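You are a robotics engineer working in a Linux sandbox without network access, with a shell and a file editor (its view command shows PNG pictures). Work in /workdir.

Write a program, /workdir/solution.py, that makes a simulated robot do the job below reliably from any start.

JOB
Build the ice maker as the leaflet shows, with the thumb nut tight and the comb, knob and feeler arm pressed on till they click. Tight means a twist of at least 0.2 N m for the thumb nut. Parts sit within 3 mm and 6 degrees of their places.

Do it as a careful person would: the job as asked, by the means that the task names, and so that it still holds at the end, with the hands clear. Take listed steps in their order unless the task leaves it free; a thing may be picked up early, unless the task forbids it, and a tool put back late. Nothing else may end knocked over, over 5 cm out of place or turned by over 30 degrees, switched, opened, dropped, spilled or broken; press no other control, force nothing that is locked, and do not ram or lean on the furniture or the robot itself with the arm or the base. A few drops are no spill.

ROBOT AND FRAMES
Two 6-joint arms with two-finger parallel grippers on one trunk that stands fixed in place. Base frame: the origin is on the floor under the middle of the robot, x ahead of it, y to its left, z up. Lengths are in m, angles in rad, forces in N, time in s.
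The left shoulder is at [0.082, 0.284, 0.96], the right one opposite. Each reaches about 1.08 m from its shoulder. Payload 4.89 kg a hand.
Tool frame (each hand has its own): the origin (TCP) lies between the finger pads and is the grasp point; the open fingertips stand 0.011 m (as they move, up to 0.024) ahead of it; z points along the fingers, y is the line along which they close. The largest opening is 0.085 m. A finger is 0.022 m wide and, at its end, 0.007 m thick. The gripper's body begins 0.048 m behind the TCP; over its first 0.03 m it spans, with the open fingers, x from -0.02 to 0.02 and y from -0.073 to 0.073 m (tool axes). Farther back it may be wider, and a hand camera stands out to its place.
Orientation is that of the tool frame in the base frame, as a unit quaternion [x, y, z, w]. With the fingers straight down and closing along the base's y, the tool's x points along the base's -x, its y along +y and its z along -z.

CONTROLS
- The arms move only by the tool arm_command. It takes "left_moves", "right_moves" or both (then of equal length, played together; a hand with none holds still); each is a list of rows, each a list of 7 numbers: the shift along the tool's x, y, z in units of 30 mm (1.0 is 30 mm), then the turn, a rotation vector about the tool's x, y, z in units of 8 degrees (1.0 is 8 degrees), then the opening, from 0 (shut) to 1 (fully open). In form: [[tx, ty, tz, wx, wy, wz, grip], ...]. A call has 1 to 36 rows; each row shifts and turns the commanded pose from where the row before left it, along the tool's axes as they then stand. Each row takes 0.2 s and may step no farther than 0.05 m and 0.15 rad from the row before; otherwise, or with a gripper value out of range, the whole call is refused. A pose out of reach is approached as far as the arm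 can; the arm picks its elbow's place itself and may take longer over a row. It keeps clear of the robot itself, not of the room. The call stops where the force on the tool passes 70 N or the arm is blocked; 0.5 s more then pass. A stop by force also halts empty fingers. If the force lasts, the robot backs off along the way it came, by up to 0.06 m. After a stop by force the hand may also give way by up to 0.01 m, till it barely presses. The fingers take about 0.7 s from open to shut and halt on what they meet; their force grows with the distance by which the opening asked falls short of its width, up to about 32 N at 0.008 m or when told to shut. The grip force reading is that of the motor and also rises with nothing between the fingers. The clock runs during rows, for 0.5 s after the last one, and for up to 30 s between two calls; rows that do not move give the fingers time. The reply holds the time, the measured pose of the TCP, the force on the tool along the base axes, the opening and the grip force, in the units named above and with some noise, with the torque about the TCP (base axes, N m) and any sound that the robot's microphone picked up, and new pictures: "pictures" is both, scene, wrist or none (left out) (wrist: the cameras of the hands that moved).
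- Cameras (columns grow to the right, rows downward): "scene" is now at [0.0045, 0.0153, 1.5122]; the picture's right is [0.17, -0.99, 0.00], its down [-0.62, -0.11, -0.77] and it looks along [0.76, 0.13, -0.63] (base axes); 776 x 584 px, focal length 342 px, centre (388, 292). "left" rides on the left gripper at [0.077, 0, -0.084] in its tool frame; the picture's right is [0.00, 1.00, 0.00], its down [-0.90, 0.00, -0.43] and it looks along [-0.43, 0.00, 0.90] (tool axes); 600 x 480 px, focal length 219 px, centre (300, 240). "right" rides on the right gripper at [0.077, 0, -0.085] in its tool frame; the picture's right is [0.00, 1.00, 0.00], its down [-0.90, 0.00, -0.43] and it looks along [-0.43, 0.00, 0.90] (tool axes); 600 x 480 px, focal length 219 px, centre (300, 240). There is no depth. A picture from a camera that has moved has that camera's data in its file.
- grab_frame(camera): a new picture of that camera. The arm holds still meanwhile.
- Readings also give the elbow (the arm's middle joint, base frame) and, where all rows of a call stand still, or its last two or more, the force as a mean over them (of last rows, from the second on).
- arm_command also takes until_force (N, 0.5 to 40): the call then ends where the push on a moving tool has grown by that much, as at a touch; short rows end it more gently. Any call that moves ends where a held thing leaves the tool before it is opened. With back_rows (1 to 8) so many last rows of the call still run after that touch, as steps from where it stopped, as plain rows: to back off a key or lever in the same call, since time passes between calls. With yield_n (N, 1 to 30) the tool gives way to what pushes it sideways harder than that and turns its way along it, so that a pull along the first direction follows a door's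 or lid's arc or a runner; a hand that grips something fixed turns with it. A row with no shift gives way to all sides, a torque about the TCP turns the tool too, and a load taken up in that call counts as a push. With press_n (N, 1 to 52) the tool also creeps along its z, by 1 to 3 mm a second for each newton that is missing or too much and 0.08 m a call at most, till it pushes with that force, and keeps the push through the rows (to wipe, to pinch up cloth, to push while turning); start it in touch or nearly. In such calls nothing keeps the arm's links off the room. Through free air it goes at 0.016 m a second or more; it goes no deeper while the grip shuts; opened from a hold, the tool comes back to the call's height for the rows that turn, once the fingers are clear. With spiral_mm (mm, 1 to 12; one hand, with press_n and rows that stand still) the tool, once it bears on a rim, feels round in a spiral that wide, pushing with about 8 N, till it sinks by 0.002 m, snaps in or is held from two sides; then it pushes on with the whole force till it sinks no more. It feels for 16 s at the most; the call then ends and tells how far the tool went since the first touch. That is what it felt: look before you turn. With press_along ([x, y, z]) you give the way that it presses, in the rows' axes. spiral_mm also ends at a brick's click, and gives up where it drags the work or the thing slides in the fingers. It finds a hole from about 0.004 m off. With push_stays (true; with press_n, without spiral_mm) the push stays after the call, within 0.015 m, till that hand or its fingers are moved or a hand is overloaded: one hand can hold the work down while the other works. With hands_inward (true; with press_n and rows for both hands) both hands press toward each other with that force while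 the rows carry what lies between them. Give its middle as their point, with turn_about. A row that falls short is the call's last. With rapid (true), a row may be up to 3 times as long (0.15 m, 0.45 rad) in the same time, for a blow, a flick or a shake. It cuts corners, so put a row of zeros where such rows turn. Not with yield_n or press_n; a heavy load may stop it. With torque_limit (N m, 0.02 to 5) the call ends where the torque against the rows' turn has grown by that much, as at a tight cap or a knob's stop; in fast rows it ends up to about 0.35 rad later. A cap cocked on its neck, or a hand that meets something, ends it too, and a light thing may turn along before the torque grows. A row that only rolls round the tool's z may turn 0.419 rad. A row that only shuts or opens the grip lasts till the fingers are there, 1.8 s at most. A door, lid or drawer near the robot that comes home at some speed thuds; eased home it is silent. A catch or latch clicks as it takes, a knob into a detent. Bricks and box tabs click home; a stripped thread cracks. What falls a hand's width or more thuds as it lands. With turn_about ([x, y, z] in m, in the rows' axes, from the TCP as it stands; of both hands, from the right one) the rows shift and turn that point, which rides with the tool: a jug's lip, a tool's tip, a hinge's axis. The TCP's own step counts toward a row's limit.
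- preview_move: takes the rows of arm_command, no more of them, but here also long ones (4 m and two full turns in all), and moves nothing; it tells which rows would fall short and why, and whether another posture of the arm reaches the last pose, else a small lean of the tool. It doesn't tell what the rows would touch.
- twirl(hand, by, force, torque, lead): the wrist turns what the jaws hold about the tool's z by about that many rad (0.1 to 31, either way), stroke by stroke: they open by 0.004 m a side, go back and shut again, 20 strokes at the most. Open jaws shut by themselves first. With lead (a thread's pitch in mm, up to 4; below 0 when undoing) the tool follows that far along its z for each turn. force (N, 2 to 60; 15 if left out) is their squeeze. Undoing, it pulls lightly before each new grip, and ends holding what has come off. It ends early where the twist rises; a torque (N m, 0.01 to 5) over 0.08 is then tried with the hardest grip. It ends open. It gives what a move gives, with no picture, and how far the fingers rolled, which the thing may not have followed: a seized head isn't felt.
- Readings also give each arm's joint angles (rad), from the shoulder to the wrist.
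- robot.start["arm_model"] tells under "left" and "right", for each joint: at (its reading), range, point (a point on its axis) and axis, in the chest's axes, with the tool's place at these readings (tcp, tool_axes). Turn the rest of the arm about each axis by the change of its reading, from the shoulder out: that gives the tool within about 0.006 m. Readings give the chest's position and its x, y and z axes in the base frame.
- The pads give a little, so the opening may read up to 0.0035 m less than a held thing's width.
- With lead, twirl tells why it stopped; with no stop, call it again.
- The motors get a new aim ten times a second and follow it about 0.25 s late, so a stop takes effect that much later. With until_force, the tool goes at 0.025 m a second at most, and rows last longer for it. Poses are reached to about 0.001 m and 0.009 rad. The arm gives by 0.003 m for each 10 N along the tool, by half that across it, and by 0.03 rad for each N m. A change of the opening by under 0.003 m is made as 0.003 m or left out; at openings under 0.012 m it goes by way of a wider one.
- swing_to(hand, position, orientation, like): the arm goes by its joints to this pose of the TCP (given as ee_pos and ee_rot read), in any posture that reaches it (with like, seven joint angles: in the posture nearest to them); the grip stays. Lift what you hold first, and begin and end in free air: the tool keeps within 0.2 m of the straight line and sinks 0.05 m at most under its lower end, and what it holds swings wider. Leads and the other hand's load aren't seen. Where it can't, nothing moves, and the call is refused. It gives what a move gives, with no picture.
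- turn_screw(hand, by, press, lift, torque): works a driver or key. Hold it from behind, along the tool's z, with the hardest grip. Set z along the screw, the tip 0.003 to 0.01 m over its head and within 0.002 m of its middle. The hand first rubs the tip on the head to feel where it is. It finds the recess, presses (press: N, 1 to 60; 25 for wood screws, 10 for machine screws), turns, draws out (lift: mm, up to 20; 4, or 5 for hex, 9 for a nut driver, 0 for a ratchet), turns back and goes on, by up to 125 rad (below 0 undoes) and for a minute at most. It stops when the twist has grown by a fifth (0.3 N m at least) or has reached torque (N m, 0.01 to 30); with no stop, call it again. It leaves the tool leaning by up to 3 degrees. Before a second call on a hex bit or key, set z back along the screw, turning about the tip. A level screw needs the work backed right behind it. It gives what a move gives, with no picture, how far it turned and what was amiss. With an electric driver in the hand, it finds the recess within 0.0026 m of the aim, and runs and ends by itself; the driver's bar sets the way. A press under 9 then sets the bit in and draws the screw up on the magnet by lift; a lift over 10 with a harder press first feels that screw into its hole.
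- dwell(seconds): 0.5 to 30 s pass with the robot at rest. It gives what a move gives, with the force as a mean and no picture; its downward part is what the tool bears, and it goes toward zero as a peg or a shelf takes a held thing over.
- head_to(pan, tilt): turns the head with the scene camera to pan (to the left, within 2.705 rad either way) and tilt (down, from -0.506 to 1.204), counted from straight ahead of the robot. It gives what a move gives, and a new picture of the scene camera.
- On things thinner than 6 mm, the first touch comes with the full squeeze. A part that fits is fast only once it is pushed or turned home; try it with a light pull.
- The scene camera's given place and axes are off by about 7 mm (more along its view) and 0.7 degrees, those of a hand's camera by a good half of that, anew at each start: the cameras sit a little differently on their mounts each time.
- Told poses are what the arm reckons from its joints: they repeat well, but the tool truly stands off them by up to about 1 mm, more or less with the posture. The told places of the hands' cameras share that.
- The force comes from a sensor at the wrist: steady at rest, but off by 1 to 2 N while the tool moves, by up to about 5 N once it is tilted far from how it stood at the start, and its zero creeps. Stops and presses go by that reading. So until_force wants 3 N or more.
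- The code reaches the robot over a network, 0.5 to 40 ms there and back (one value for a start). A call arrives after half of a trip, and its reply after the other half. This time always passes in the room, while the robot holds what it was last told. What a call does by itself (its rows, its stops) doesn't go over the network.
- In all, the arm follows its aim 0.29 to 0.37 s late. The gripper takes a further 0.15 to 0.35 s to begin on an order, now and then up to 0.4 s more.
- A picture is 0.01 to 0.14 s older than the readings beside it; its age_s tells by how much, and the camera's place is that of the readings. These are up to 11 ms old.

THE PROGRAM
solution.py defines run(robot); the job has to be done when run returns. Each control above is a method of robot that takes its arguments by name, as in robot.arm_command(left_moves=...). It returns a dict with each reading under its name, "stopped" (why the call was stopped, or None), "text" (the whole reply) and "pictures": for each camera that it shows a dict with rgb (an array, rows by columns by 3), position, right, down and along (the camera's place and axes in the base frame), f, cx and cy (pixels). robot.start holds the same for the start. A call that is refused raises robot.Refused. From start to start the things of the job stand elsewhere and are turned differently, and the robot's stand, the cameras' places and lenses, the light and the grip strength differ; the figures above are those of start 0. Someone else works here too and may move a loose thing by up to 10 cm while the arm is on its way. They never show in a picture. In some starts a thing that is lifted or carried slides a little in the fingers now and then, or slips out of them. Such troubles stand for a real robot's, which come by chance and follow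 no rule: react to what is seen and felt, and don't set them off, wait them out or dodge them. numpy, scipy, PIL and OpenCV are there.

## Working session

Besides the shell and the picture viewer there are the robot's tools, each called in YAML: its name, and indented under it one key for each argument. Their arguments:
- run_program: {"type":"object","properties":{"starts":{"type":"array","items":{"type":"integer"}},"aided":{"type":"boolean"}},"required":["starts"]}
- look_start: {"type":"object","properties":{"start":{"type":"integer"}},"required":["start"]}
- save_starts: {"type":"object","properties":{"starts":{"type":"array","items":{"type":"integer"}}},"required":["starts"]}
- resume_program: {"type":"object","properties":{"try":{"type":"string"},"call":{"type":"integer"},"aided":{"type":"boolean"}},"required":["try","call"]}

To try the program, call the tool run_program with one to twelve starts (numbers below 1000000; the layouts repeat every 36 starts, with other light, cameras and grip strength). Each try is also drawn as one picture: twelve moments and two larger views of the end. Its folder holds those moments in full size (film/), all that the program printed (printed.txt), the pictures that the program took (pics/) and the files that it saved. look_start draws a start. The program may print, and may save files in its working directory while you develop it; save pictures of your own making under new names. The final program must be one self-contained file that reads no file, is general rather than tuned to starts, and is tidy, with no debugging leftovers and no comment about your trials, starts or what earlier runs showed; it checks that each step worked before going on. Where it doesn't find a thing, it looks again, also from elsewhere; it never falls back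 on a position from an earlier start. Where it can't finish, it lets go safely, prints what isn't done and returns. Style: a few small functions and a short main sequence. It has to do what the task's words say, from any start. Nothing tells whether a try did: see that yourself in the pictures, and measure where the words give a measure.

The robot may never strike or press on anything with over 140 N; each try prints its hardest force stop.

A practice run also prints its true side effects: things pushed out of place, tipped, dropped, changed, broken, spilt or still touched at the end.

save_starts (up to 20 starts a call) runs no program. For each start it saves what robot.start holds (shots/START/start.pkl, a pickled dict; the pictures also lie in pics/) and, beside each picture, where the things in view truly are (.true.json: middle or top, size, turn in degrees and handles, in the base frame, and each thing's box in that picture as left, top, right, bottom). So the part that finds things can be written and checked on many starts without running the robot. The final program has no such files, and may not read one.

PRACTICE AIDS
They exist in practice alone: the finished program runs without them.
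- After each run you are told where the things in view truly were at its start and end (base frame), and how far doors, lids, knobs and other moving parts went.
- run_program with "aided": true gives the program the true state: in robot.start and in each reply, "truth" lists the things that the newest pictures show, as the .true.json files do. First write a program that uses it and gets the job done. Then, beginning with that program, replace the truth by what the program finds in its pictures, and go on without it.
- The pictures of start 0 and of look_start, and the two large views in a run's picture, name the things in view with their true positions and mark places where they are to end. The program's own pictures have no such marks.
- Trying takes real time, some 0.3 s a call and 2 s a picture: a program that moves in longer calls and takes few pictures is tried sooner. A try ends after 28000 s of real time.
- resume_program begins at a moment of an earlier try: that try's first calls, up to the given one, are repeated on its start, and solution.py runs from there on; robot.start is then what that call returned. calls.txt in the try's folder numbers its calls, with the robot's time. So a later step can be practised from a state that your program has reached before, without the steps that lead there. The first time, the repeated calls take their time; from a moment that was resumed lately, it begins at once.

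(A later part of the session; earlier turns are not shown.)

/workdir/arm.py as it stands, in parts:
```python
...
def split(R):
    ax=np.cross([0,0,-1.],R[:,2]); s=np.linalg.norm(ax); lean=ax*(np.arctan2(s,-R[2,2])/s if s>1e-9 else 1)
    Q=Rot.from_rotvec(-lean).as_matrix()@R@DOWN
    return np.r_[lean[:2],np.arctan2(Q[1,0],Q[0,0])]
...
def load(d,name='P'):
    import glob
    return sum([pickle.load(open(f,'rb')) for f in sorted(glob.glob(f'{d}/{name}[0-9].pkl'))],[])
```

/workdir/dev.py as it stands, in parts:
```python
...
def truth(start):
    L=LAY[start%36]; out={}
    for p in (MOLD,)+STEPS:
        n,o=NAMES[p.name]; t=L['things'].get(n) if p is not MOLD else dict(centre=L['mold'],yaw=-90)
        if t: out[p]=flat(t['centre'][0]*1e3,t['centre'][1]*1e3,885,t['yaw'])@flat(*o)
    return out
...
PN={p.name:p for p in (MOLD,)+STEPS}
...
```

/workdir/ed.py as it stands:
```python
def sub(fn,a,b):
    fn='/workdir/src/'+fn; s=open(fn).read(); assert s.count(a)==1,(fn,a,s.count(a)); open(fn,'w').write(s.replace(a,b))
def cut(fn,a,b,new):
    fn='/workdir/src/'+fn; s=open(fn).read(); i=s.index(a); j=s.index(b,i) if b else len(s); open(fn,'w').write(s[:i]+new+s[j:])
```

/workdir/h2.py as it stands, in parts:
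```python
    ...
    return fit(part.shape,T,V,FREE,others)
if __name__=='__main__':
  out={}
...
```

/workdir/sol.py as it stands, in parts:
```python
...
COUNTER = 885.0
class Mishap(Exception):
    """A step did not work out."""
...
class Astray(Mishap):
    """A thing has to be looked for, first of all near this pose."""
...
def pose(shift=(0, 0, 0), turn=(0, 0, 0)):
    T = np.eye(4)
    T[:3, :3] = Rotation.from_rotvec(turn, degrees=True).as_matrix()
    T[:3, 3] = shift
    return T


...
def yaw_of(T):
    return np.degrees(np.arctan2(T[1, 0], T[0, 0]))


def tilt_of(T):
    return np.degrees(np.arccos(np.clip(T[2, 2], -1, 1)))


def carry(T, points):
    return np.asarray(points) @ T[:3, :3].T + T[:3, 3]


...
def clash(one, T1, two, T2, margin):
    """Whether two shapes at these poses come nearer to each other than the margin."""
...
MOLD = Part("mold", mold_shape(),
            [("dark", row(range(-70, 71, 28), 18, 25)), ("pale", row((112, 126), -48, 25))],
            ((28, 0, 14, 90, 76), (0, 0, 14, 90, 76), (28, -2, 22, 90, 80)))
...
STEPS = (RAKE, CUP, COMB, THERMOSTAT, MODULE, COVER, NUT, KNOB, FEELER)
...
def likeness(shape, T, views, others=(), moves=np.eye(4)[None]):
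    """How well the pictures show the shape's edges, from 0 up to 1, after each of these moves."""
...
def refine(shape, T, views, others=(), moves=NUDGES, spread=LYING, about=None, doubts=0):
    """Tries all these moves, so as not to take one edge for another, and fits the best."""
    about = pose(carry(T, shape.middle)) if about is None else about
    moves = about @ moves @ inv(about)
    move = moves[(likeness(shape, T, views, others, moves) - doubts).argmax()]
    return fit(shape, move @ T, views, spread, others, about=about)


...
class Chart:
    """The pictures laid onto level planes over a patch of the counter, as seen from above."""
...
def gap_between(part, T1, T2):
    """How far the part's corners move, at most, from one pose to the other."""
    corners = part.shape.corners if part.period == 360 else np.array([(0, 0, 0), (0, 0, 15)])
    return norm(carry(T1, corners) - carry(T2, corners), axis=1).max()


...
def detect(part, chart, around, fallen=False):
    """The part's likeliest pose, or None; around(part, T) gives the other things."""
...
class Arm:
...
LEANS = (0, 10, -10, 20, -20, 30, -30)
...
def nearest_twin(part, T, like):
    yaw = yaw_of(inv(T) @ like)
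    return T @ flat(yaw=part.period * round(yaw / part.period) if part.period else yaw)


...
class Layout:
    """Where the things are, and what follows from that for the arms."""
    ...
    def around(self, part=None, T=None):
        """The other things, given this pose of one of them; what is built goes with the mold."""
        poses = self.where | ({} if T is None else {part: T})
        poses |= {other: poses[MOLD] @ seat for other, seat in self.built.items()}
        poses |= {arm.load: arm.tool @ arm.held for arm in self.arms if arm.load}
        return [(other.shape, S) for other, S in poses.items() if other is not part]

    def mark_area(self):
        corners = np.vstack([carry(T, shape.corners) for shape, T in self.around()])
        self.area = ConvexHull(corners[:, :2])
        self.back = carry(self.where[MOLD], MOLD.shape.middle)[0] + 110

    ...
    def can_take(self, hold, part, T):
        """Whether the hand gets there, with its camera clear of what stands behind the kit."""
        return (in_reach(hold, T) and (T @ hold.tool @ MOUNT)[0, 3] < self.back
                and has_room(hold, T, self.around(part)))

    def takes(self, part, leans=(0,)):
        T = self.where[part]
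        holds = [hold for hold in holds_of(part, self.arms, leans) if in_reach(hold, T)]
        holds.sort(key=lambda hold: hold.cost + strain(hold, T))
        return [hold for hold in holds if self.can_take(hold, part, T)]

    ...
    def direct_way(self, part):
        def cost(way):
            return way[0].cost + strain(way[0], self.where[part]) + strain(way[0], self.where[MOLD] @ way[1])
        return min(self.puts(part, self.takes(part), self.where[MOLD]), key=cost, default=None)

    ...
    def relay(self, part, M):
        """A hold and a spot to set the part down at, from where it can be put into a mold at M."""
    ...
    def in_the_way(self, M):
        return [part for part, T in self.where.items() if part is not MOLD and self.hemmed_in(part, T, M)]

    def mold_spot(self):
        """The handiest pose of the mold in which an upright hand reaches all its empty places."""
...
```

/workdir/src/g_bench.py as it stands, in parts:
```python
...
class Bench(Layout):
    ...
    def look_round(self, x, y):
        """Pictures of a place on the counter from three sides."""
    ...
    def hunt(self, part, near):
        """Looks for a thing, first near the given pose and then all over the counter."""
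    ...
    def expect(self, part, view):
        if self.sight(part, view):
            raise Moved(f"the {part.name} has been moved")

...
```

```bash
cd /workdir; cat src/g_bench.py src/h_main.py src/hooks.py; cat mk.sh
```

```text
# ---------------------------------------------------------------- the work

OUTLOOKS = (((820, 400, 0), (760, 270, 0), (830, 130, 0)),      # x, y and yaw of the left hand
            ((720, 500, 30), (830, 300, -40), (700, 90, 0)))
SNUG = (1, 0.2, 0.6, 0.3, 0.6, 0.3)     # how far a part may be off its grip, in the tool's axes
SLIDES = grid_of_moves(x=np.arange(-8, 8.1, 0.8), z=range(-4, 10), tip=range(-16, 17))
PIVOTS = grid_of_moves(yaw=np.arange(-25, 25, 0.5))


class Bench(Layout):
    def park(self, arm):
        if arm.tool[1, 3] * arm.sign < 460:
            arm.go(*arm.way_up(), flat(520, 480 * arm.sign, 1080) @ DOWN)

    def travel(self, arm, goal):
        """Brings the hand over the goal; it turns well short of what stands behind the kit."""
        for other in self.arms:
            if other is not arm:
                self.park(other)
        way = [*arm.way_up(), arm.lifted(goal)]
        if abs(arm.angles(arm.tool)[2] - arm.angles(goal)[2]) > 20:
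            way[2:2] = [pose((min(0, self.back - 110 - T[0, 3]), 0, 0)) @ T for T in way[1:]]
        arm.go(*way)

    def survey(self):
        """Looks over the counter, from further places as long as something is missing."""
        views, missing = [], sorted((MOLD, *STEPS), key=lambda part: -len(part.shape.points))
        for outlooks in OUTLOOKS:
            for arm, (x, y, yaw) in product(self.arms, outlooks):
                self.travel(arm, arm.stretched(flat(x, y * arm.sign, 1075, yaw * arm.sign) @ DOWN))
                views.append(arm.look())
            chart = Chart(views, (520, -660), (1060, 700))
            for part in missing:
                merit, T = detect(part, chart, self.around)
                if merit > part.plain:
                    self.where[part] = T
            missing = [part for part in missing if part not in self.where]
            if not missing:
                break
        if MOLD in missing:
            raise Mishap("the mold is not to be seen")
        self.mark_area()

    def look_round(self, x, y):
        """Pictures of a place on the counter from three sides."""
        arm, views = min(self.arms, key=lambda arm: -y * arm.sign), []
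        arm.opening = 85
        for dx, dy, yaw in ((40, 0, 0), (-10, 40, 50), (-10, -40, -50)):
            self.travel(arm, arm.stretched(flat(min(x + dx, self.back - 60), y + dy, 1035, yaw) @ DOWN))
            views.append(arm.look())
        return views

    def hunt(self, part, near):
        """Looks for a thing, first near the given pose and then all over the counter."""
        self.built.pop(part, None)
        start = carry(near, part.shape.middle)[:2]
        places = product(np.linspace(self.area.min_bound[0] + 90, self.area.max_bound[0] - 90, 2),
                         np.linspace(self.area.min_bound[1] + 90, self.area.max_bound[1] - 90, 5))
        for place in (start, *sorted(map(np.array, places), key=lambda place: norm(place - start))):
            merit, T = detect(part, Chart(self.look_round(*place), place - 190, place + 190), self.around)
            if merit > part.plain:
                self.where[part] = T
                return
        raise Mishap(f"the {part.name} is not to be seen")

    def sight(self, part, view):
        """Brings the pose of a thing on the counter up to date; tells whether it has been moved."""
        def like(T):
            return likeness(part.shape, T, [view], self.around(part, T))

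        before = self.where[part]
        T = refine(part.shape, flat(*before[:2, 3], COUNTER, yaw_of(before)), [view], self.around(part))
        if like(T) < part.plain + 0.17:
            middle = carry(before, part.shape.middle)[:2]
            merit, other = detect(part, Chart([view], middle - 210, middle + 210), self.around)
            if merit > part.plain and like(other) > like(T) + 0.05:
                T = other
        if like(T) < part.plain + 0.05:
            raise Astray(part, before, "is not where it was")
        self.where[part] = nearest_twin(part, T, before)
        return gap_between(part, before, self.where[part]) > 8

    def expect(self, part, view):
        if self.sight(part, view):
            raise Moved(f"the {part.name} has been moved")

    def pick(self, part, hold):
        arm = hold.arm
        arm.opening = 85
        self.travel(arm, self.where[part] @ hold.tool)
        self.expect(part, arm.look())
        clear = part.shape.corners[:, 2].max() + 6 - carry(hold.tool, (0, 0, tip_length(hold.width)))[2]
        clear = min(clear, 35)
        arm.opening = hold.opening
        arm.go(backed(self.where[part] @ hold.tool, clear))
        self.expect(part, arm.look())
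        T = flat(*self.where[part][:3, 3], yaw_of(self.where[part]))
        arm.settle(backed(T @ hold.tool, clear))
        if arm.move(T @ hold.tool, step=3, until_force=5) and norm((T @ hold.tool - arm.tool)[:3, 3]) > 2:
            raise Astray(part, T, "could not be got at")
        arm.set_opening(0)
        if abs(arm.width - hold.width) > 2:
            raise Astray(part, T, "was not gripped properly")
        off = inv(arm.tool) @ T @ hold.tool
        arm.load, arm.held = part, pose(off[:3, 3] * (1, 0, 1), turn_of(off) * (0, 1, 0)) @ inv(hold.tool)
        if part is not MOLD:
            del self.where[part]

    def measure(self, arm):
        """Finds how the load sits in the fingers; returns the picture that it took for that."""
        view, part = arm.look(), arm.load
        x, z, tip = SLIDES[:, 0, 3], SLIDES[:, 2, 3], SLIDES[:, 0, 2]
        doubts = 0.035 * abs(x) + np.maximum(0.012 * z, -0.035 * z) + (0.7 if part.period == 360 else 1.7) * abs(tip)
        arm.held = inv(view.tool) @ refine(part.shape, view.tool @ arm.held, [view], self.around(part),
                                           SLIDES, SNUG, backed(view.tool, -20), doubts)
        return view

    def set_down(self, arm, spot):
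        part = arm.load
        self.travel(arm, spot @ inv(arm.held))
        self.measure(arm)
        arm.lower(spot, 6)
        self.where[part] = spot
        arm.let_go(part.play)

    def shift(self, part, M):
        hold, spot = self.relay(part, M)
        self.pick(part, hold)
        self.set_down(hold.arm, spot)

    def make_room(self):
        """Draws the mold into reach, if need be, and clears away what would be in its way."""
        M = self.mold_spot()
        for part in self.in_the_way(M):
            self.shift(part, M)
        if M is not self.where[MOLD]:
            holds = [hold for hold in self.takes(MOLD, LEANS) if self.can_take(hold, MOLD, M)]
            if not holds:
                raise Mishap("the mold is out of reach")
            arm = holds[0].arm
            self.pick(MOLD, holds[0])
            arm.go(raised(M, 0.5) @ inv(arm.held), step=8)
            self.where[MOLD] = arm.tool @ arm.held
            arm.let_go(MOLD.play)
            self.sight(MOLD, arm.look())

    def insert(self, arm):
        """Lowers the load into its place, feeling for it if need be; returns its seat."""
        part = arm.load
        for _ in range(4):
            ways = self.puts(part, [hold_in(arm)], self.where[MOLD], -1.5)
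            if not ways:
                raise Mishap(f"the {part.name} cannot be put in as it is held")
            seat = ways[0][1]
            self.travel(arm, self.where[MOLD] @ seat @ inv(arm.held))
            if self.sight(MOLD, self.measure(arm)):
                continue
            arm.go(raised(self.where[MOLD] @ seat, part.entry + 5) @ inv(arm.held), step=15)
            if self.sight(MOLD, self.measure(arm)):
                continue
            goal, limit = self.where[MOLD] @ seat, part.proud + part.slack
            arm.lower(goal, part.entry + 3)
            if arm.height_over(goal) > limit:
                self.measure(arm)
            if arm.height_over(goal) > limit:
                arm.command(np.zeros((4, 6)), press_n=9, spiral_mm=3)
            if arm.height_over(goal) <= limit:
                return seat
        raise Mishap(f"the {part.name} does not go in")

    def put_in(self, part):
        if part not in self.where:
            raise Astray(part, self.where[MOLD], "has not been seen")
        self.make_room()
        if not self.direct_way(part):
            self.shift(part, self.where[MOLD])
        way = self.direct_way(part)
        if not way:
            raise Mishap(f"the {part.name} is not to hand")
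        arm = way[0].arm
        self.pick(part, way[0])
        for each in self.arms:
            each.clicked = False
        self.built[part] = self.insert(arm)
        arm.let_go(part.play)
        self.inspect(arm, part, part.proud)

    def inspect(self, arm, part, proud=0):
        """Makes sure from a picture that the part sits in its place."""
        arm.set_opening(85)
        view = arm.look()
        self.sight(MOLD, view)
        goal = raised(self.where[MOLD] @ self.built[part], proud)
        T = fit(part.shape, goal, [view], (1, 1, 0.5, 0.5, 0.5, 2), self.around(part))
        log(' inspect', part.name, show(inv(goal) @ T), round(likeness(part.shape, T, [view], self.around(part)), 2))

    def reach_for(self, part, grips):
        """Brings a hand over a part that is on the mold; returns the arm and the tool's goal."""
        ways = self.puts(part, holds_of(part, self.arms, grips=grips), self.where[MOLD])
        if not ways:
            raise Mishap(f"the {part.name} is out of reach")
        hold, seat = min(ways, key=lambda way: strain(way[0], self.where[MOLD] @ way[1])
                         + norm((self.where[MOLD] @ way[1] - way[0].arm.tool)[:3, 3]))
        self.travel(hold.arm, self.where[MOLD] @ seat @ hold.tool)
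        self.expect(MOLD, hold.arm.look())
        return hold.arm, self.where[MOLD] @ seat @ hold.tool

    def clicked(self):
        return any(arm.clicked for arm in self.arms)

    def press(self, part):
        """Presses a part home with the shut fingertips."""
        arm, hover = self.reach_for(part, [(0, 0, part.shape.corners[:, 2].max() + 6, 0, 0)])
        arm.set_opening(0)
        arm.lower(raised(hover, -6), 8)
        for force in (15, 25, 35, 50):
            if not self.clicked():
                arm.command(np.zeros((8, 6)), press_n=force)
        arm.move(raised(arm.tool, 15))
        arm.go(*arm.way_up(), step=15)
        if not self.clicked():
            raise Mishap(f"the {part.name} has not clicked")
        self.inspect(arm, part)

    def tighten(self, part):
        """Runs the nut down its stud till the twist tells that it is tight."""
        arm, grip = self.reach_for(part, [(0, 0, 4 + part.proud, 0, 24.7)])
        arm.set_opening(34)
        arm.settle(raised(grip, 15))
        arm.settle(grip)
        for _ in range(5):
            if arm.note(arm.robot.twirl(hand=arm.side, by=31, lead=0.8, torque=0.3))["stopped"]:
                break
        arm.set_opening(0)
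        tight = "torque" in str(arm.command([(0, 0, 0, 0, 0, 0.25)] * 15, torque_limit=0.25)["stopped"])
        arm.let_go(12)
        view, M = arm.look(), self.where[MOLD]
        self.where[MOLD] = refine(MOLD.shape, M, [view], self.around(MOLD), PIVOTS, about=M @ pose(part.place))
        self.sight(MOLD, view)
        if not tight:
            raise Mishap(f"the {part.name} does not get tight")

    def free_hands(self):
        """Sets down what the hands hold, and opens them."""
        for arm in self.arms:
            part = arm.load
            if part in STEPS:
                spots = self.free_spots(part, arm.tool @ arm.held, self.where[MOLD])
                spot = next((S for S in spots if self.can_take(hold_in(arm), part, S)), None)
                if spot is None:
                    raise Mishap(f"there is no room to set the {part.name} down")
                self.set_down(arm, spot)
            elif arm.opening < 85:
                arm.let_go(8)
            arm.set_opening(85)

    def fit_part(self, part):
        """One step of the leaflet."""
        if part not in self.built:
            self.put_in(part)
        if part in CLICKING:
            self.press(part)
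        if part is NUT:
            self.tighten(part)

    def persist(self, part, tries=6):
        """Does a step; after a mishap it frees the hands, finds what is astray and tries again."""
        trouble, astray = None, []
        for _ in range(tries):
            try:
                if trouble:
                    self.free_hands()
                while astray:
                    self.hunt(astray[-1].part, astray[-1].near)
                    astray.pop()
                return self.fit_part(part)
            except Mishap as mishap:
                print(f"Trouble: {mishap}.")
                trouble = mishap
                if isinstance(mishap, Astray):
                    astray.append(mishap)
        raise trouble


def run(robot):
    bench = Bench([Arm(robot, side) for side in ("left", "right")])
    todo = list(STEPS)
    try:
        bench.survey()
        while todo:
            bench.persist(todo[0])
            todo.pop(0)
    except (Mishap, robot.Refused) as trouble:
        print(f"Gave up: {trouble}. Not done: {', '.join(part.name for part in todo)}.")
    with suppress(Mishap, robot.Refused):
        bench.free_hands()
        for arm in bench.arms:
            bench.park(arm)


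# ======================================================================= DEV HOOKS
import pickle, time, sys
np.set_printoptions(suppress=True, linewidth=220, precision=2)
LOGF = open('log.txt', 'w'); NV = [0]; NCALL = [-2]; LAST = [None]
def log(*a): print(*a, file=LOGF, flush=True)
def show(T): return None if T is None else np.r_[T[:3, 3], turn_of(T)].round(2)
KNOWN = ('stopped', 'text', 'time', 'pictures', 'truth', 'arm_model')
_note = Arm.note
def note(self, r):
    _note(self, r); NCALL[0] += 1; LAST[0] = r
    extra = {k: v for k, v in r.items() if k not in KNOWN and not k.startswith(('left', 'right', 'chest', 'head', 'stopped'))}
    log('    %d' % NCALL[0], self.side[0], r['time'], self.tool[:3, 3].round(1), self.angles(self.tool).round(1), 'w%.1f/%.0f' % (self.width, r[self.side + '_grasp_force']), 'F', self.force, 'T', r[self.side + '_torque'], (r["stopped"] or "")[:110], extra or "")
    return r
Arm.note = note
_vinit = View.__init__
def vinit(self, picture, tcp, mount, width):
    _vinit(self, picture, tcp, mount, width); self.n = NV[0]; NV[0] += 1
    p = dict(picture); p['rgb'] = cv2.imencode('.png', p['rgb'])[1]; p['truth'] = (LAST[0] or {}).get('truth')
    with open('views%d.pkl' % (self.n // 60), 'ab') as f: pickle.dump((p, np.array(tcp), mount, width), f)
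    log('  view', self.n)
View.__init__ = vinit
def spy(owner, name, before=None, after=None):
    fn = getattr(owner, name) if owner else globals()[name]
    def wrapped(*a, **k):
        if before: before(*a, **k)
        r = fn(*a, **k)
        if after: after(r, *a, **k)
        return r
    setattr(owner, name, wrapped) if owner else globals().__setitem__(name, wrapped)
def nm(a): return [x.name if isinstance(x, Part) else x.side if isinstance(x, Arm) else (x.arm.side, x.cost, show(x.tool)) if isinstance(x, Hold) else show(x) if isinstance(x, np.ndarray) else repr(x) for x in a]
for n_ in ('survey', 'put_in', 'pick', 'set_down', 'insert', 'press', 'tighten', 'free_hands', 'hunt', 'shift'):
    spy(Bench, n_, lambda self, *a, n_=n_, **k: log('==' + n_, NCALL[0], *nm(a)))
STATE = {}
def snap(self, *a, **k):
    STATE[NCALL[0]] = dict(where={p.name: T for p, T in self.where.items()}, built={p.name: T for p, T in self.built.items()}, area=None if self.area is None else self.area.points, back=self.back,
                           arms=[(a.mount, a.opening, a.load and a.load.name, a.held) for a in self.arms])
    pickle.dump(STATE, open('state.pkl', 'wb'))
for n_ in ('put_in', 'press', 'tighten', 'free_hands', 'insert', 'survey'): spy(Bench, n_, snap)
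spy(None, 'detect', after=lambda r, part, *a, **k: log(' detect', part.name, show(r)))
B4 = [None, None]
def sight_after(r, self, part, view):
    T = self.where[part]; log(' sight', part.name, round(merit_of(part, T, [view], self.around(part)), 2), 'd', show(inv(B4[0]) @ T), show(T))
    with open('sight.pkl', 'ab') as f: pickle.dump((view.n, part.name, B4[0], T, [(NAME[s], S) for s, S in self.around(part)]), f)
NAME = {p.shape: p.name for p in (MOLD, *STEPS)}
spy(Bench, 'sight', lambda self, part, *a: B4.__setitem__(0, self.where[part]), sight_after)
def measure_after(r, self, arm):
    shape, T = arm.load.shape, r.tool @ arm.held; a = pose((0, 0, 20))
    log(' held', arm.load.name, round(likeness(shape, T, [r], self.around(arm.load)), 2), 'd', show(inv(a) @ arm.held @ inv(B4[1]) @ a), show(T))
    with open('held.pkl', 'ab') as f: pickle.dump((r.n, arm.load.name, B4[1], arm.held, [(NAME[s], S) for s, S in self.around(arm.load)]), f)
spy(Bench, 'measure', lambda self, arm: B4.__setitem__(1, arm.held), measure_after)
spy(Arm, 'lower', after=lambda r, self, goal, *a: log(' lowered', self.load and self.load.name, round(self.height_over(goal), 2), show(inv(goal) @ self.tool @ self.held)))

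#!/bin/bash
cd /workdir; cat src/[a-h]_*.py > sol.py
if [ "$1" = final ]; then cp sol.py solution.py; elif [ -n "$1" ]; then cat sol.py src/hooks.py $2 > solution.py; fi
```

```bash
cd /workdir; cat h7.py; cat dev.py; cat ed.py; cat dry.py; cat x2.py; cat mkx.py; cat lg; cat st.py
```

```text
from dev import *
import sys
D=pickle.load(open('data/drops.pkl','rb')); TR=pickle.load(open('data/droptruth.pkl','rb'))
for i in map(int,sys.argv[1:]):
    d=D[i]; part=PN[d['part']]; V=[thaw(v) for v in d['views']]; others=[(PN[k].shape,T) for k,T in d['others']]; c=np.array(d['truth']['centre'])*1e3
    t0=time.time(); T=detect(part,Chart(V,c[:2]-120,c[:2]+120,others),lambda *a:others,True)
    if T is None: print(i,part.name,'NONE','ref merit %.2f'%merit_of(part,TR[i],V,others),possible(part,TR[i],others),flush=True); continue
    m=part.shape.middle; e=norm(carry(T,m)-carry(TR[i],m)),norm(turn_of(inv(nearest_twin(part,T,TR[i]))@TR[i]))
    print(i,part.name.split()[-1],'%.0fs'%(time.time()-t0),'ok ' if e[0]<4 and e[1]<15 else 'BAD','%.1f %.0f'%e,'merit %.2f/%.2f ev %.0f/%.0f'%(merit_of(part,T,V,others),merit_of(part,TR[i],V,others),evidence_for(part,T,V,others),evidence_for(part,TR[i],V,others)),flush=True)
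import sol as S, pickle, cv2, numpy as np, glob, time
from sol import *
from sheet import tile,gam
np.set_printoptions(suppress=True,linewidth=200,precision=2)
LAY=pickle.load(open('/workdir/layouts.pkl','rb'))
NAMES={'mold':('ice mold',(-13.3,10.6)),'ejector rake':('ejector rake',(-6.5,0)),'fill cup':('fill cup',(-7,0)),'stripper comb':('stripper comb',(0,-9)),'thermostat':('mold thermostat',(0,0)),'drive module':('drive module',(4.5,0)),'head cover':('head cover',(0,0)),'thumb nut':('thumb nut',(0,0)),'size knob':('size knob',(0,0)),'feeler arm':('feeler arm',(66,0))}
def truth(start):
    L=LAY[start%36]; out={}
    for p in (MOLD,)+STEPS:
        n,o=NAMES[p.name]; t=L['things'].get(n) if p is not MOLD else dict(centre=L['mold'],yaw=-90)
        if t: out[p]=flat(t['centre'][0]*1e3,t['centre'][1]*1e3,885,t['yaw'])@flat(*o)
    return out
def ov(start):
    P=pickle.load(open(f'/workdir/data/ov/{start}.pkl','rb')); V=[]; M={}
    for i,p in enumerate(P):
        p['rgb']=cv2.imdecode(p['rgb'],1)
        if i%5==0: M[p['side']]=calibrate(p)
        else: V.append(View(p,p['tcp']*1e3,M[p['side']],85))
    return V,M
STARTS=[37, 39, 41, 42, 48, 51, 56, 60, 63, 65, 67, 70]
def overlay(v,items,size=500,half=None,others=(),centre=None):
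    E=[v.across(*e) for e in (v.edges_of(s,T,[o for o in list(items)+list(others) if o[0] is not s]) for s,T in items) if len(e[0])]
    if not E: return np.zeros((size,size,3),np.uint8)
    uv=np.vstack([e[0] for e in E]); n=np.vstack([e[1] for e in E]); u0=E[0][0]
    c=(u0.min(0)+u0.max(0))/2 if centre is None else v.pixel(np.array(centre)); h=half or np.ptp(u0,axis=0).max()/2+10; s=size/2/h
    im=gam(cv2.warpAffine(v.rgb.astype(np.uint8)[...,::-1],np.array([[s,0,size/2-s*c[0]],[0,s,size/2-s*c[1]]]),(size,size),flags=cv2.INTER_CUBIC))
    off,g=v.nearest_edge(uv,n,1.5)
    for q,o,gg in zip((uv-c)*s+size/2,off,g): cv2.circle(im,tuple((q*16).round().astype(int).tolist()),14,(0,255,0) if abs(o)<.6 and gg>3 else (0,0,255),-1,cv2.LINE_AA,4)
    return im[::-1,::-1].copy()
def err(A,B):
    D=inv(A)@B; return np.r_[D[:3,3],turn_of(D)]
def views(run):
    V=[]
    for fn in sorted(glob.glob(f'/workdir/runs/{run}/views*.pkl')):
        f=open(fn,'rb')
        while True:
            try: p,tcp,m,w=pickle.load(f)
            except EOFError: break
            p['rgb']=cv2.imdecode(p['rgb'],1); V.append(View(p,tcp,m,w))
    return V
PN={p.name:p for p in (MOLD,)+STEPS}
def state(run,call):
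    S_=pickle.load(open(f'/workdir/runs/{run}/state.pkl','rb')); s=S_[max(k for k in S_ if k<=call)]
    L=Layout([]); L.where={PN[k]:T for k,T in s['where'].items()}; L.built={PN[k]:T for k,T in s['built'].items()}; return L
def helds(run,kind='held'):
    f=open(f'/workdir/runs/{run}/{kind}.pkl','rb'); out=[]
    while True:
        try: n,name,b4,aft,th=pickle.load(f)
        except EOFError: return out
        out.append((n,PN[name],b4,aft,[(PN[k].shape,T) for k,T in th]))
def P6(*v): return pose(v[:3],v[3:])
def thaw(d):
    v=View.__new__(View); v.rgb=cv2.imdecode(d['rgb'],1).astype(np.float32); v.f=d['f']; v.centre=d['centre']; v.tool=d['tool']; v.camera=d['camera']; v.hand=hand_shape(d['width']),v.tool; return v
def freeze(v): return dict(rgb=cv2.imencode('.png',v.rgb.astype(np.uint8))[1],f=v.f,centre=v.centre,tool=v.tool,camera=v.camera,width=[k for k in range(86) if hand_shape(k) is v.hand[0]][0])
def crop(v,c,half,size=300):
    uv=v.pixel(np.array(c,float)); h=half*v.f/carry(inv(v.camera),c)[2]; s=size/2/h
    return gam(cv2.warpAffine(v.rgb.astype(np.uint8)[...,::-1],np.array([[s,0,size/2-s*uv[0]],[0,s,size/2-s*uv[1]]]),(size,size),flags=cv2.INTER_CUBIC))[::-1,::-1].copy()
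def sub(fn,a,b):
    fn='/workdir/src/'+fn; s=open(fn).read(); assert s.count(a)==1,(fn,a,s.count(a)); open(fn,'w').write(s.replace(a,b))
def cut(fn,a,b,new):
    fn='/workdir/src/'+fn; s=open(fn).read(); i=s.index(a); j=s.index(b,i) if b else len(s); open(fn,'w').write(s[:i]+new+s[j:])
from dev import *
import sys
class R: start=pickle.load(open('shots/0/start.pkl','rb'))
arms=[Arm(R,s) for s in ('left','right')]
for s in map(int,sys.argv[1:]) if sys.argv[1:] else range(36):
    t0=time.time(); L=Layout(arms); L.where=truth(s); out=[]
    miss=[p.name for p in STEPS if p not in L.where]; L.mark_area()
    try:
        M=L.mold_spot()
        for p in L.in_the_way(M):
            h,S_=L.relay(p,M); out.append('clear:%s(%s%d,%d)'%(p.name.split()[-1],h.arm.side[0],h.cost,norm((S_-L.where[p])[:2,3]))); L.where[p]=S_
        if M is not L.where[MOLD]:
            out.append('pull%s'%(M-L.where[MOLD])[:2,3].round())
            h=[h for h in L.takes(MOLD,LEANS) if L.can_take(h,MOLD,M)][0]; out.append('%s%d'%(h.arm.side[0],h.cost)); L.where[MOLD]=M
        for p in STEPS:
            if p not in L.where: continue
            w=L.direct_way(p)
            if not w:
                h,S_=L.relay(p,M); out.append('relay:%s(%s%d,%d)'%(p.name.split()[-1],h.arm.side[0],h.cost,norm((S_-L.where[p])[:2,3]))); L.where[p]=S_; w=L.direct_way(p)
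            if w[0].cost: out.append('alt:'+p.name.split()[-1])
            L.built[p]=w[1]; del L.where[p]
    except (Mishap,IndexError) as e: out.append('FAIL %r'%e)
    print(s,*out,miss or '','%.0fs'%(time.time()-t0),flush=True)
# drop survey: let each part fall once and record how it lies
import zlib
TN={'ejector rake':('ejector rake',(-6.5,0)),'fill cup':('fill cup',(-7,0)),'stripper comb':('stripper comb',(0,-9)),'thermostat':('mold thermostat',(0,0)),'drive module':('drive module',(4.5,0)),'head cover':('head cover',(0,0)),'thumb nut':('thumb nut',(0,0)),'size knob':('size knob',(0,0)),'feeler arm':('feeler arm',(66,0))}
def thing(r,name):
    t=r['truth']; t=t['things'] if isinstance(t,dict) else t
    return next((x for x in t if x['name']==name),None)
def drop_moving(arm,goal,rng):
    rows=[]; cmd=arm.command
    arm.command=lambda r,**k:(rows.extend(r),{'stopped':None})[1]
    arm.move(goal); del arm.command
    k=int(rng.integers(len(rows))); w=arm.width
    rows=[[*map(float,r),0 if i<k else (w+4)/85] for i,r in enumerate(rows)][:36]
    arm.note(arm.robot.arm_command(**{arm.side+'_moves':rows}))
def run(robot):
    b=Bench([Arm(robot,s) for s in ('left','right')]); b.survey(); rng=np.random.default_rng(zlib.crc32(robot.start['pictures']['left']['rgb'].tobytes())); rec=[]
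    for part in STEPS:
      try:
        def get():
            b.make_room()
            if not b.direct_way(part): b.shift(part,b.where[MOLD])
            h,seat=b.direct_way(part); b.pick(part,h); return h.arm,seat
        arm,seat=b.persist(get); stage=rng.choice(['move','high','low'],p=[.4,.35,.25]); goal=b.where[MOLD]@seat
        arm.go(*arm.way_up())
        if stage=='move': drop_moving(arm,arm.lifted(goal@inv(arm.held)),rng)
        else:
            b.travel(arm,goal@inv(arm.held))
            if stage=='low': b.sight(MOLD,b.measure(arm)); goal=b.where[MOLD]@seat; arm.go(raised(goal,part.entry+5)@inv(arm.held),step=15)
        arm.load,arm.held=None,np.eye(4); arm.set_opening(arm.width+4); arm.go(*arm.way_up()); arm.set_opening(85)
        arm.go(raised(arm.tool,30) if arm.reaches(raised(arm.tool,30)) else arm.tool)
        t=thing(arm.command(np.zeros((1,6)),pictures='both'),TN[part.name][0])
        if t is None: log('DROP',part.name,stage,'unseen'); continue
        c=1000*np.array(t['centre']); n0=NV[0]
        for dx,dy,yaw in ((40,0,0),(-10,40,50),(-10,-40,-50)):
            b.travel(arm,arm.stretched(flat(min(c[0]+dx,b.back-60),c[1]+dy,COUNTER+150,yaw)@DOWN)); arm.look(); t=thing(LAST[0],t['name']) or t
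        T=flat(*c[:2],1000*t['foot_top_z'][0],t['yaw'])@flat(*TN[part.name][1]); rel=inv(goal)@T
        log('DROP',part.name,stage,'tilt',t['tilt'],'foot',round(T[2,3]-COUNTER),'vs seat',rel[:3,3].round(),round(yaw_of(rel)),'views',n0)
        rec.append(dict(part=part.name,stage=stage,views=n0,truth=t,others=[(NAME[s],S) for s,S in b.around(part)],seat=goal)); pickle.dump(rec,open('drops.pkl','wb'))
        if t['tilt']<4 and norm(rel[:2,3])<3 and rel[2,3]<part.proud+3: b.built[part]=seat
        elif t['tilt']<3 and T[2,3]<COUNTER+2: b.where[part]=T; b.put_in(part)
      except Mishap as e:
        log('DROP',part.name,'mishap',e)
        for a in b.arms: a.let_go(10)
# python mkx.py RUN CALL file.py : dev solution that restores the state saved at/before CALL
import sys,pickle,base64,os
run,call,fn=sys.argv[1],int(sys.argv[2]),sys.argv[3]
S=pickle.load(open(f'/workdir/runs/{run}/state.pkl','rb')); k=max(k for k in S if k<=call); print('state of call',k)
os.system('./mk.sh dev empty.py')
open('solution.py','a').write('''
import base64
SAVED=pickle.loads(base64.b64decode(%r)); PN={p.name:p for p in (MOLD,*STEPS)}
def restore(robot):
    arms=[]
    for side,(mount,opening,load,held) in zip(('left','right'),SAVED['arms']):
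        globals()['calibrate']=lambda p,m=mount:m
        robot.start.setdefault('pictures',{}); robot.start['pictures'].setdefault(side,None)
        a=Arm(robot,side); a.opening=opening if load else max(opening,a.width); a.load=PN.get(load); a.held=held; arms.append(a)
    b=Bench(arms); b.where={PN[k]:T for k,T in SAVED['where'].items()}; b.built={PN[k]:T for k,T in SAVED['built'].items()}
    b.area=ConvexHull(SAVED['area']); b.back=SAVED['back']; NCALL[0]=%d
    return b
'''%(base64.b64encode(pickle.dumps(S[k])),call)+open(fn).read())
#!/bin/bash
grep -v "^    [0-9-]" /workdir/runs/$1/log.txt | grep -v "^  view" | cut -c1-${2:-170}
import sys,re,glob,collections
low=collections.defaultdict(list); ins=collections.defaultdict(list)
for d in sorted(sum((glob.glob(f'/workdir/runs/{a}*') for a in sys.argv[1:]),[])):
    mode=''; ev=[]; last=''
    for l in open(d+'/log.txt'):
        if l.startswith('=='): mode=l.split()[0]
        if l.startswith('==put_in'): last=' '.join(l.split()[2:])
        if l.startswith('==recover'): ev.append('%s@%s[%s]'%(l.split("'")[1] if "'" in l else l,l.split()[1],last.split()[-1]))
        m=re.match(r' lowered (.*?) (-?[\d.]+) \[',l)
        if m and mode!='==set_down': low[(m[1] if m[1]!='None' else 'press '+last)].append(round(float(m[2]),1))
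        m=re.match(r' inspect (.*?) \[(.*?)\] (-?[\d.]+)',l)
        if m: ins[m[1]].append(round(float(m[2].split()[2]),1))
        m=re.match(r' held (.*?) (-?[\d.]+) d \[(.*?)\]',l)
        if m:
            v=[float(x) for x in m[3].split()]
            if max(map(abs,v[:3]))>1.2 or abs(v[4])>2: ev.append('slid %s %s x%.1f z%.1f r%.1f'%(m[1].split()[-1],m[2],v[0],v[2],v[4]))
    print(d.split('/')[-1],'; '.join(ev))
for k in low: print(k,low[k],'insp',ins.get(k,''))
```

```bash
cd /workdir; cat > q1.py <<'E'
from dev import *
D=pickle.load(open('data/drops.pkl','rb')); TR=pickle.load(open('data/droptruth.pkl','rb'))
print(len(D), type(TR))
for i,d in enumerate(D):
    p=PN[d['part']]; T=TR[i]; low=carry(T,p.shape.corners)[:,2].min()-COUNTER
    on=[k.split()[-1] for k,S in d['others'] if clash(p.shape,T,PN[k].shape,S,2)]
    rel=inv(d['seat'])@T
    print(i,p.name.split()[-1],d['stage'],'tilt %.0f'%tilt_of(T),'up',T[2,:3].round(2),'low %.0f'%low,on,'seat' if norm(rel[:3,3])<5 else '')
E
python q1.py; cat h1a.txt
```

```text
44 <class 'dict'>
0 rake move tilt 0 up [-0.  0.  1.] low 1 [] 
1 cup high tilt 33 up [-0.54  0.    0.84] low 28 ['mold'] 
2 comb move tilt 180 up [-0.01 -0.01 -1.  ] low 1 [] 
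3 thermostat move tilt 89 up [-0.28  0.96  0.02] low 13 ['mold'] 
4 module high tilt 0 up [0. 0. 1.] low 26 ['mold'] seat
5 cover high tilt 0 up [-0.  0.  1.] low 25 ['mold', 'module'] seat
6 nut high tilt 0 up [-0. -0.  1.] low 73 ['mold'] 
7 knob high tilt 0 up [-0.  0.  1.] low 69 ['module'] seat
8 arm low tilt 7 up [ 0.12 -0.05  0.99] low 14 ['mold'] seat
9 rake high tilt 1 up [-0.   -0.01  1.  ] low 35 ['mold'] seat
10 comb move tilt 90 up [ 0.01  1.   -0.01] low 1 ['mold'] 
11 rake low tilt 0 up [-0. -0.  1.] low 34 ['mold'] seat
12 cup high tilt 0 up [-0.  0.  1.] low 20 ['mold', 'rake'] seat
13 comb high tilt 99 up [-0.    0.99 -0.15] low 26 ['rake'] 
14 thermostat low tilt 33 up [-0.55 -0.03  0.84] low 26 ['mold'] seat
15 module move tilt 0 up [-0.    0.01  1.  ] low 1 ['arm'] 
16 cover high tilt 1 up [-0.    0.01  1.  ] low 26 ['mold', 'rake', 'module'] seat
17 nut low tilt 0 up [0. 0. 1.] low 74 ['mold'] 
18 knob move tilt 28 up [-0.44 -0.16  0.88] low 3 [] 
19 arm move tilt 0 up [0. 0. 1.] low 0 [] 
20 rake move tilt 91 up [-0.    1.   -0.01] low -0 [] 
21 cup low tilt 0 up [-0. -0.  1.] low 20 ['mold'] seat
22 comb low tilt 0 up [ 0.   -0.01  1.  ] low 29 ['mold'] seat
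23 thermostat low tilt 63 up [0.85 0.26 0.46] low 25 ['mold'] 
24 module high tilt 0 up [0. 0. 1.] low 27 ['mold'] seat
25 cover high tilt 0 up [-0.  0.  1.] low 27 ['mold', 'module'] seat
26 nut move tilt 43 up [0.26 0.63 0.73] low 3 [] 
27 knob high tilt 0 up [0. 0. 1.] low 69 ['module', 'cover'] seat
28 arm low tilt 38 up [0.21 0.57 0.79] low 4 ['mold'] 
29 rake move tilt 0 up [ 0. -0.  1.] low 0 [] 
30 cup move tilt 38 up [ 0.62 -0.    0.79] low -1 ['comb'] 
31 comb high tilt 13 up [0.   0.23 0.97] low 26 ['rake'] 
32 thermostat move tilt 0 up [-0.  0.  1.] low 1 [] 
33 module low tilt 0 up [0. 0. 1.] low 26 ['mold', 'rake'] seat
34 cover move tilt 0 up [0. 0. 1.] low 26 ['mold', 'rake', 'module'] seat
35 nut move tilt 52 up [-0.61 -0.51  0.61] low 0 [] 
36 knob move tilt 89 up [-0.13  0.99  0.02] low -0 [] 
37 arm move tilt 0 up [ 0. -0.  1.] low -0 [] 
38 rake move tilt 59 up [-0.12  0.85  0.51] low 25 ['mold'] 
39 cup high tilt 90 up [ 0. -1.  0.] low -1 [] 
40 comb high tilt 40 up [-0.03 -0.64  0.76] low 26 ['mold'] 
41 thermostat move tilt 92 up [-0.2   0.98 -0.03] low -1 [] 
42 module move tilt 89 up [-1.    0.    0.02] low -1 [] 
43 cover move tilt 180 up [ 0.   -0.01 -1.  ] low -1 [] 
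24 23s | 25 21s | 26 22s | 27 24s thermostat gap 1 merit 0.44 | 28 20s | 29 24s | 30 22s | 
```

```bash
cd /workdir; ls runs | tail -5; ls runs/022_29* ; python - <<'E'
import cv2,numpy as np,glob
ims=[]
for s in (0,5,11,17,23,29):
    f=glob.glob(f'/workdir/shots/{s}/pics/*scene.png')
    im=cv2.imread(f[0]); ims.append(im[60:500,60:720])
cv2.imwrite('/workdir/v/a.png',np.vstack([np.hstack(ims[i:i+2]) for i in (0,2,4)]))
E
```

```text
022_start27
022_start28
022_start29
022_start30
022_start31ls: cannot access 'runs/022_29*': No such file or directory
```

View /workdir/v/a.png

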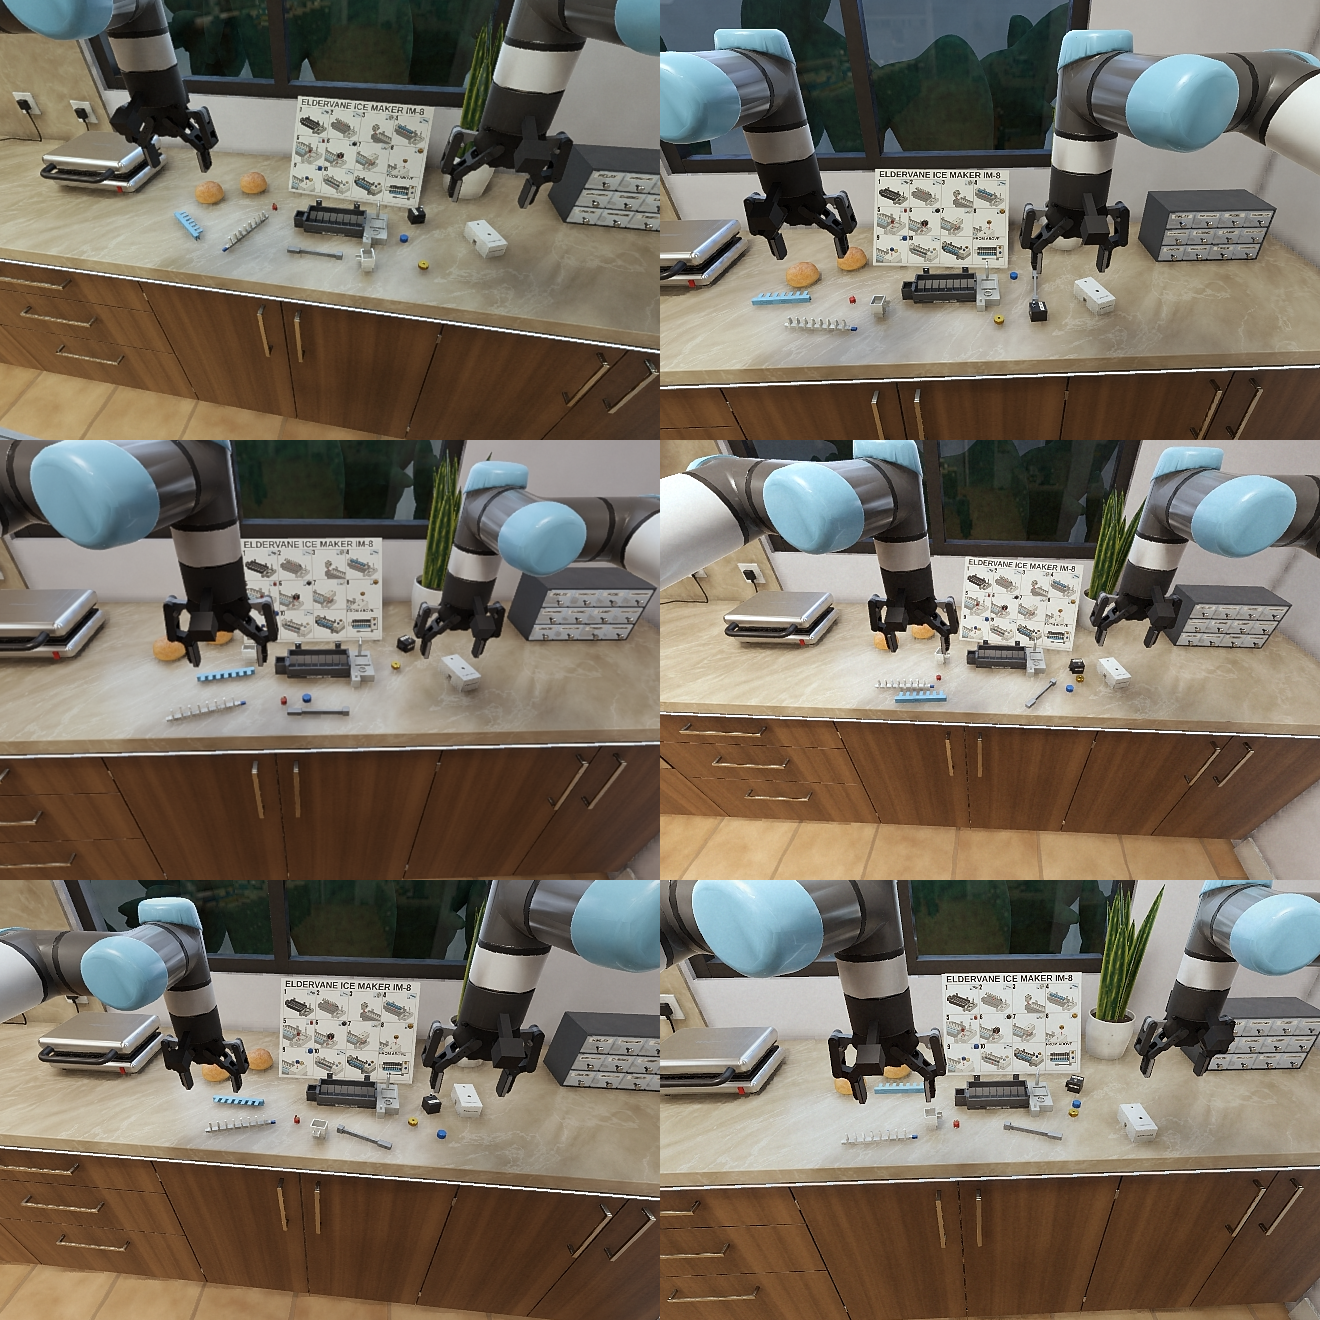

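```bash
cd /workdir; cat > e1.py <<'E'
from ed import *
sub('g_bench.py','''                merit, T = detect(part, chart, self.around)
                if merit > part.plain:
                    self.where[part] = T
''','''                if (T := detect(part, chart, self.around)) is not None:
                    self.where[part] = T
''')
cut('g_bench.py','    def hunt(self','    def expect(','''    def hunt(self, part, near):
        """Looks for a thing, first near the given pose and then all over the counter."""
        self.built.pop(part, None)
        seat = nearest_twin(part, pose(part.place), inv(self.where[MOLD]) @ near)
        start = carry(near, part.shape.middle)[:2]
        places = product(np.linspace(self.area.min_bound[0] + 90, self.area.max_bound[0] - 90, 2),
                         np.linspace(self.area.min_bound[1] + 90, self.area.max_bound[1] - 90, 5))
        for place in (start, *sorted(map(np.array, places), key=lambda place: norm(place - start))):
            views = self.look_round(*place)
            if part is MOLD:
                T = detect(part, Chart(views, place - 190, place + 190), self.around)
            elif self.seated(part, seat, views[:2], part.proud):
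                self.where.pop(part, None)
                self.built[part] = seat
                return
            else:
                T = detect(part, Chart(views, place - 140, place + 140, self.around(part)), self.around, True)
            if T is not None:
                self.where[part] = settled(part, T)
                return
        raise Mishap(f"the {part.name} is not to be seen")

    def sight(self, part, view):
        """Brings the pose of a thing on the counter up to date; tells whether it has been moved."""
        def like(T):
            return likeness(part.shape, T, [view], self.around(part, T))

        before = self.where[part]
        T = refine(part.shape, settled(part, before), [view], self.around(part))
        if like(T) < part.plain + 0.28 and flat_down(before):
            middle = carry(before, part.shape.middle)[:2]
            other = detect(part, Chart([view], middle - 210, middle + 210), self.around)
            if other is not None and like(other) > like(T) + 0.05:
                T = other
        if like(T) < part.plain + 0.05:
            raise Astray(part, before, "is not where it was")
        self.where[part] = nearest_twin(part, T, before)
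        return gap_between(part, before, self.where[part]) > 8

''')
E
cat > mvs.py <<'E'
# mover stress test of the planner
from dev import *
import sys,copy,collections
class R: start=pickle.load(open('shots/0/start.pkl','rb'))
arms=[Arm(R,s) for s in ('left','right')]
def room(L,out):
    M=L.mold_spot()
    for p in L.in_the_way(M):
        h,S_=L.relay(p,M); out.append('clear:'+p.name.split()[-1]); L.where[p]=S_
    if M is not L.where[MOLD]:
        out.append('pull'); h=[h for h in L.takes(MOLD,LEANS) if L.can_take(h,MOLD,M)][0]; L.where[MOLD]=M
def step(L,p,out):
    room(L,out); w=L.direct_way(p)
    if not w:
        h,S_=L.relay(p,L.where[MOLD]); out.append('relay'); L.where[p]=S_; w=L.direct_way(p)
    L.built[p]=w[1]; del L.where[p]
def clone(L):
    K=Layout(arms); K.where=dict(L.where); K.built=dict(L.built); K.area=L.area; K.back=L.back; return K
if __name__=='__main__':
  rng=np.random.default_rng(int(sys.argv[1])); tot=collections.Counter(); bad=[]
  for s in map(int,sys.argv[2:]) if sys.argv[2:] else range(36):
    L=Layout(arms); L.where=truth(s); L.mark_area(); mx=carry(L.where[MOLD],MOLD.shape.middle)[0]; room(L,[])
    for p in STEPS:
        if p not in L.where: continue
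        K=clone(L)
        for _ in range(50):
            a=rng.uniform(0,7); d=rng.uniform(40,100); T=pose((d*np.cos(a),d*np.sin(a),0))@L.where[p]; c=carry(T,p.shape.corners)
            if c[:,0].min()>mx-240 and not (c[:,0].max()>mx+115 and abs(c[:,1]-L.where[MOLD][1,3]).min()<170) and not any(clash(p.shape,T,*o,6) for o in L.around(p)): break
        K.where[p]=T; K0=clone(K); out=[]; t0=time.time()
        try: step(K,p,out); tot['ok']+=1
        except (Mishap,IndexError,TypeError) as e:
            tot['fail']+=1; print(s,p.name,T[:2,3].round(),round(yaw_of(T)),'mx',round(mx),out,repr(e)[:70],'takes',len(K.takes(p,LEANS)),'%.0fs'%(time.time()-t0),flush=True)
            bad.append((s,p.name,{q.name:T for q,T in K0.where.items()},{q.name:T for q,T in K0.built.items()}))
        for o in out: tot[o.split(':')[0]]+=1
        step(L,p,[])
  print(tot); pickle.dump(bad,open('data/mvbad%s.pkl'%sys.argv[1],'wb'))
E
export OMP_NUM_THREADS=1; timeout 560 python mvs.py 1; cat h1a.txt
```

```text
8 size knob [732.  12.] 39 mx 824 [] Mishap('there is no way to bring the size knob to hand') takes 0 1s
9 feeler arm [727.  45.] -82 mx 824 [] Mishap('there is no way to bring the feeler arm to hand') takes 0 0s
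Counter({'ok': 321, 'relay': 56, 'clear': 7, 'fail': 2})
24 23s | 25 21s | 26 22s | 27 24s thermostat gap 1 merit 0.44 | 28 20s | 29 24s | 30 22s | 31 23s | 37 26s thermostat gap 1 merit 0.46 | 39 25s | 41 25s | 42 28s | 48 34s | 51 33s drive module gap 1 merit 0.53 | 56 31s | 
```

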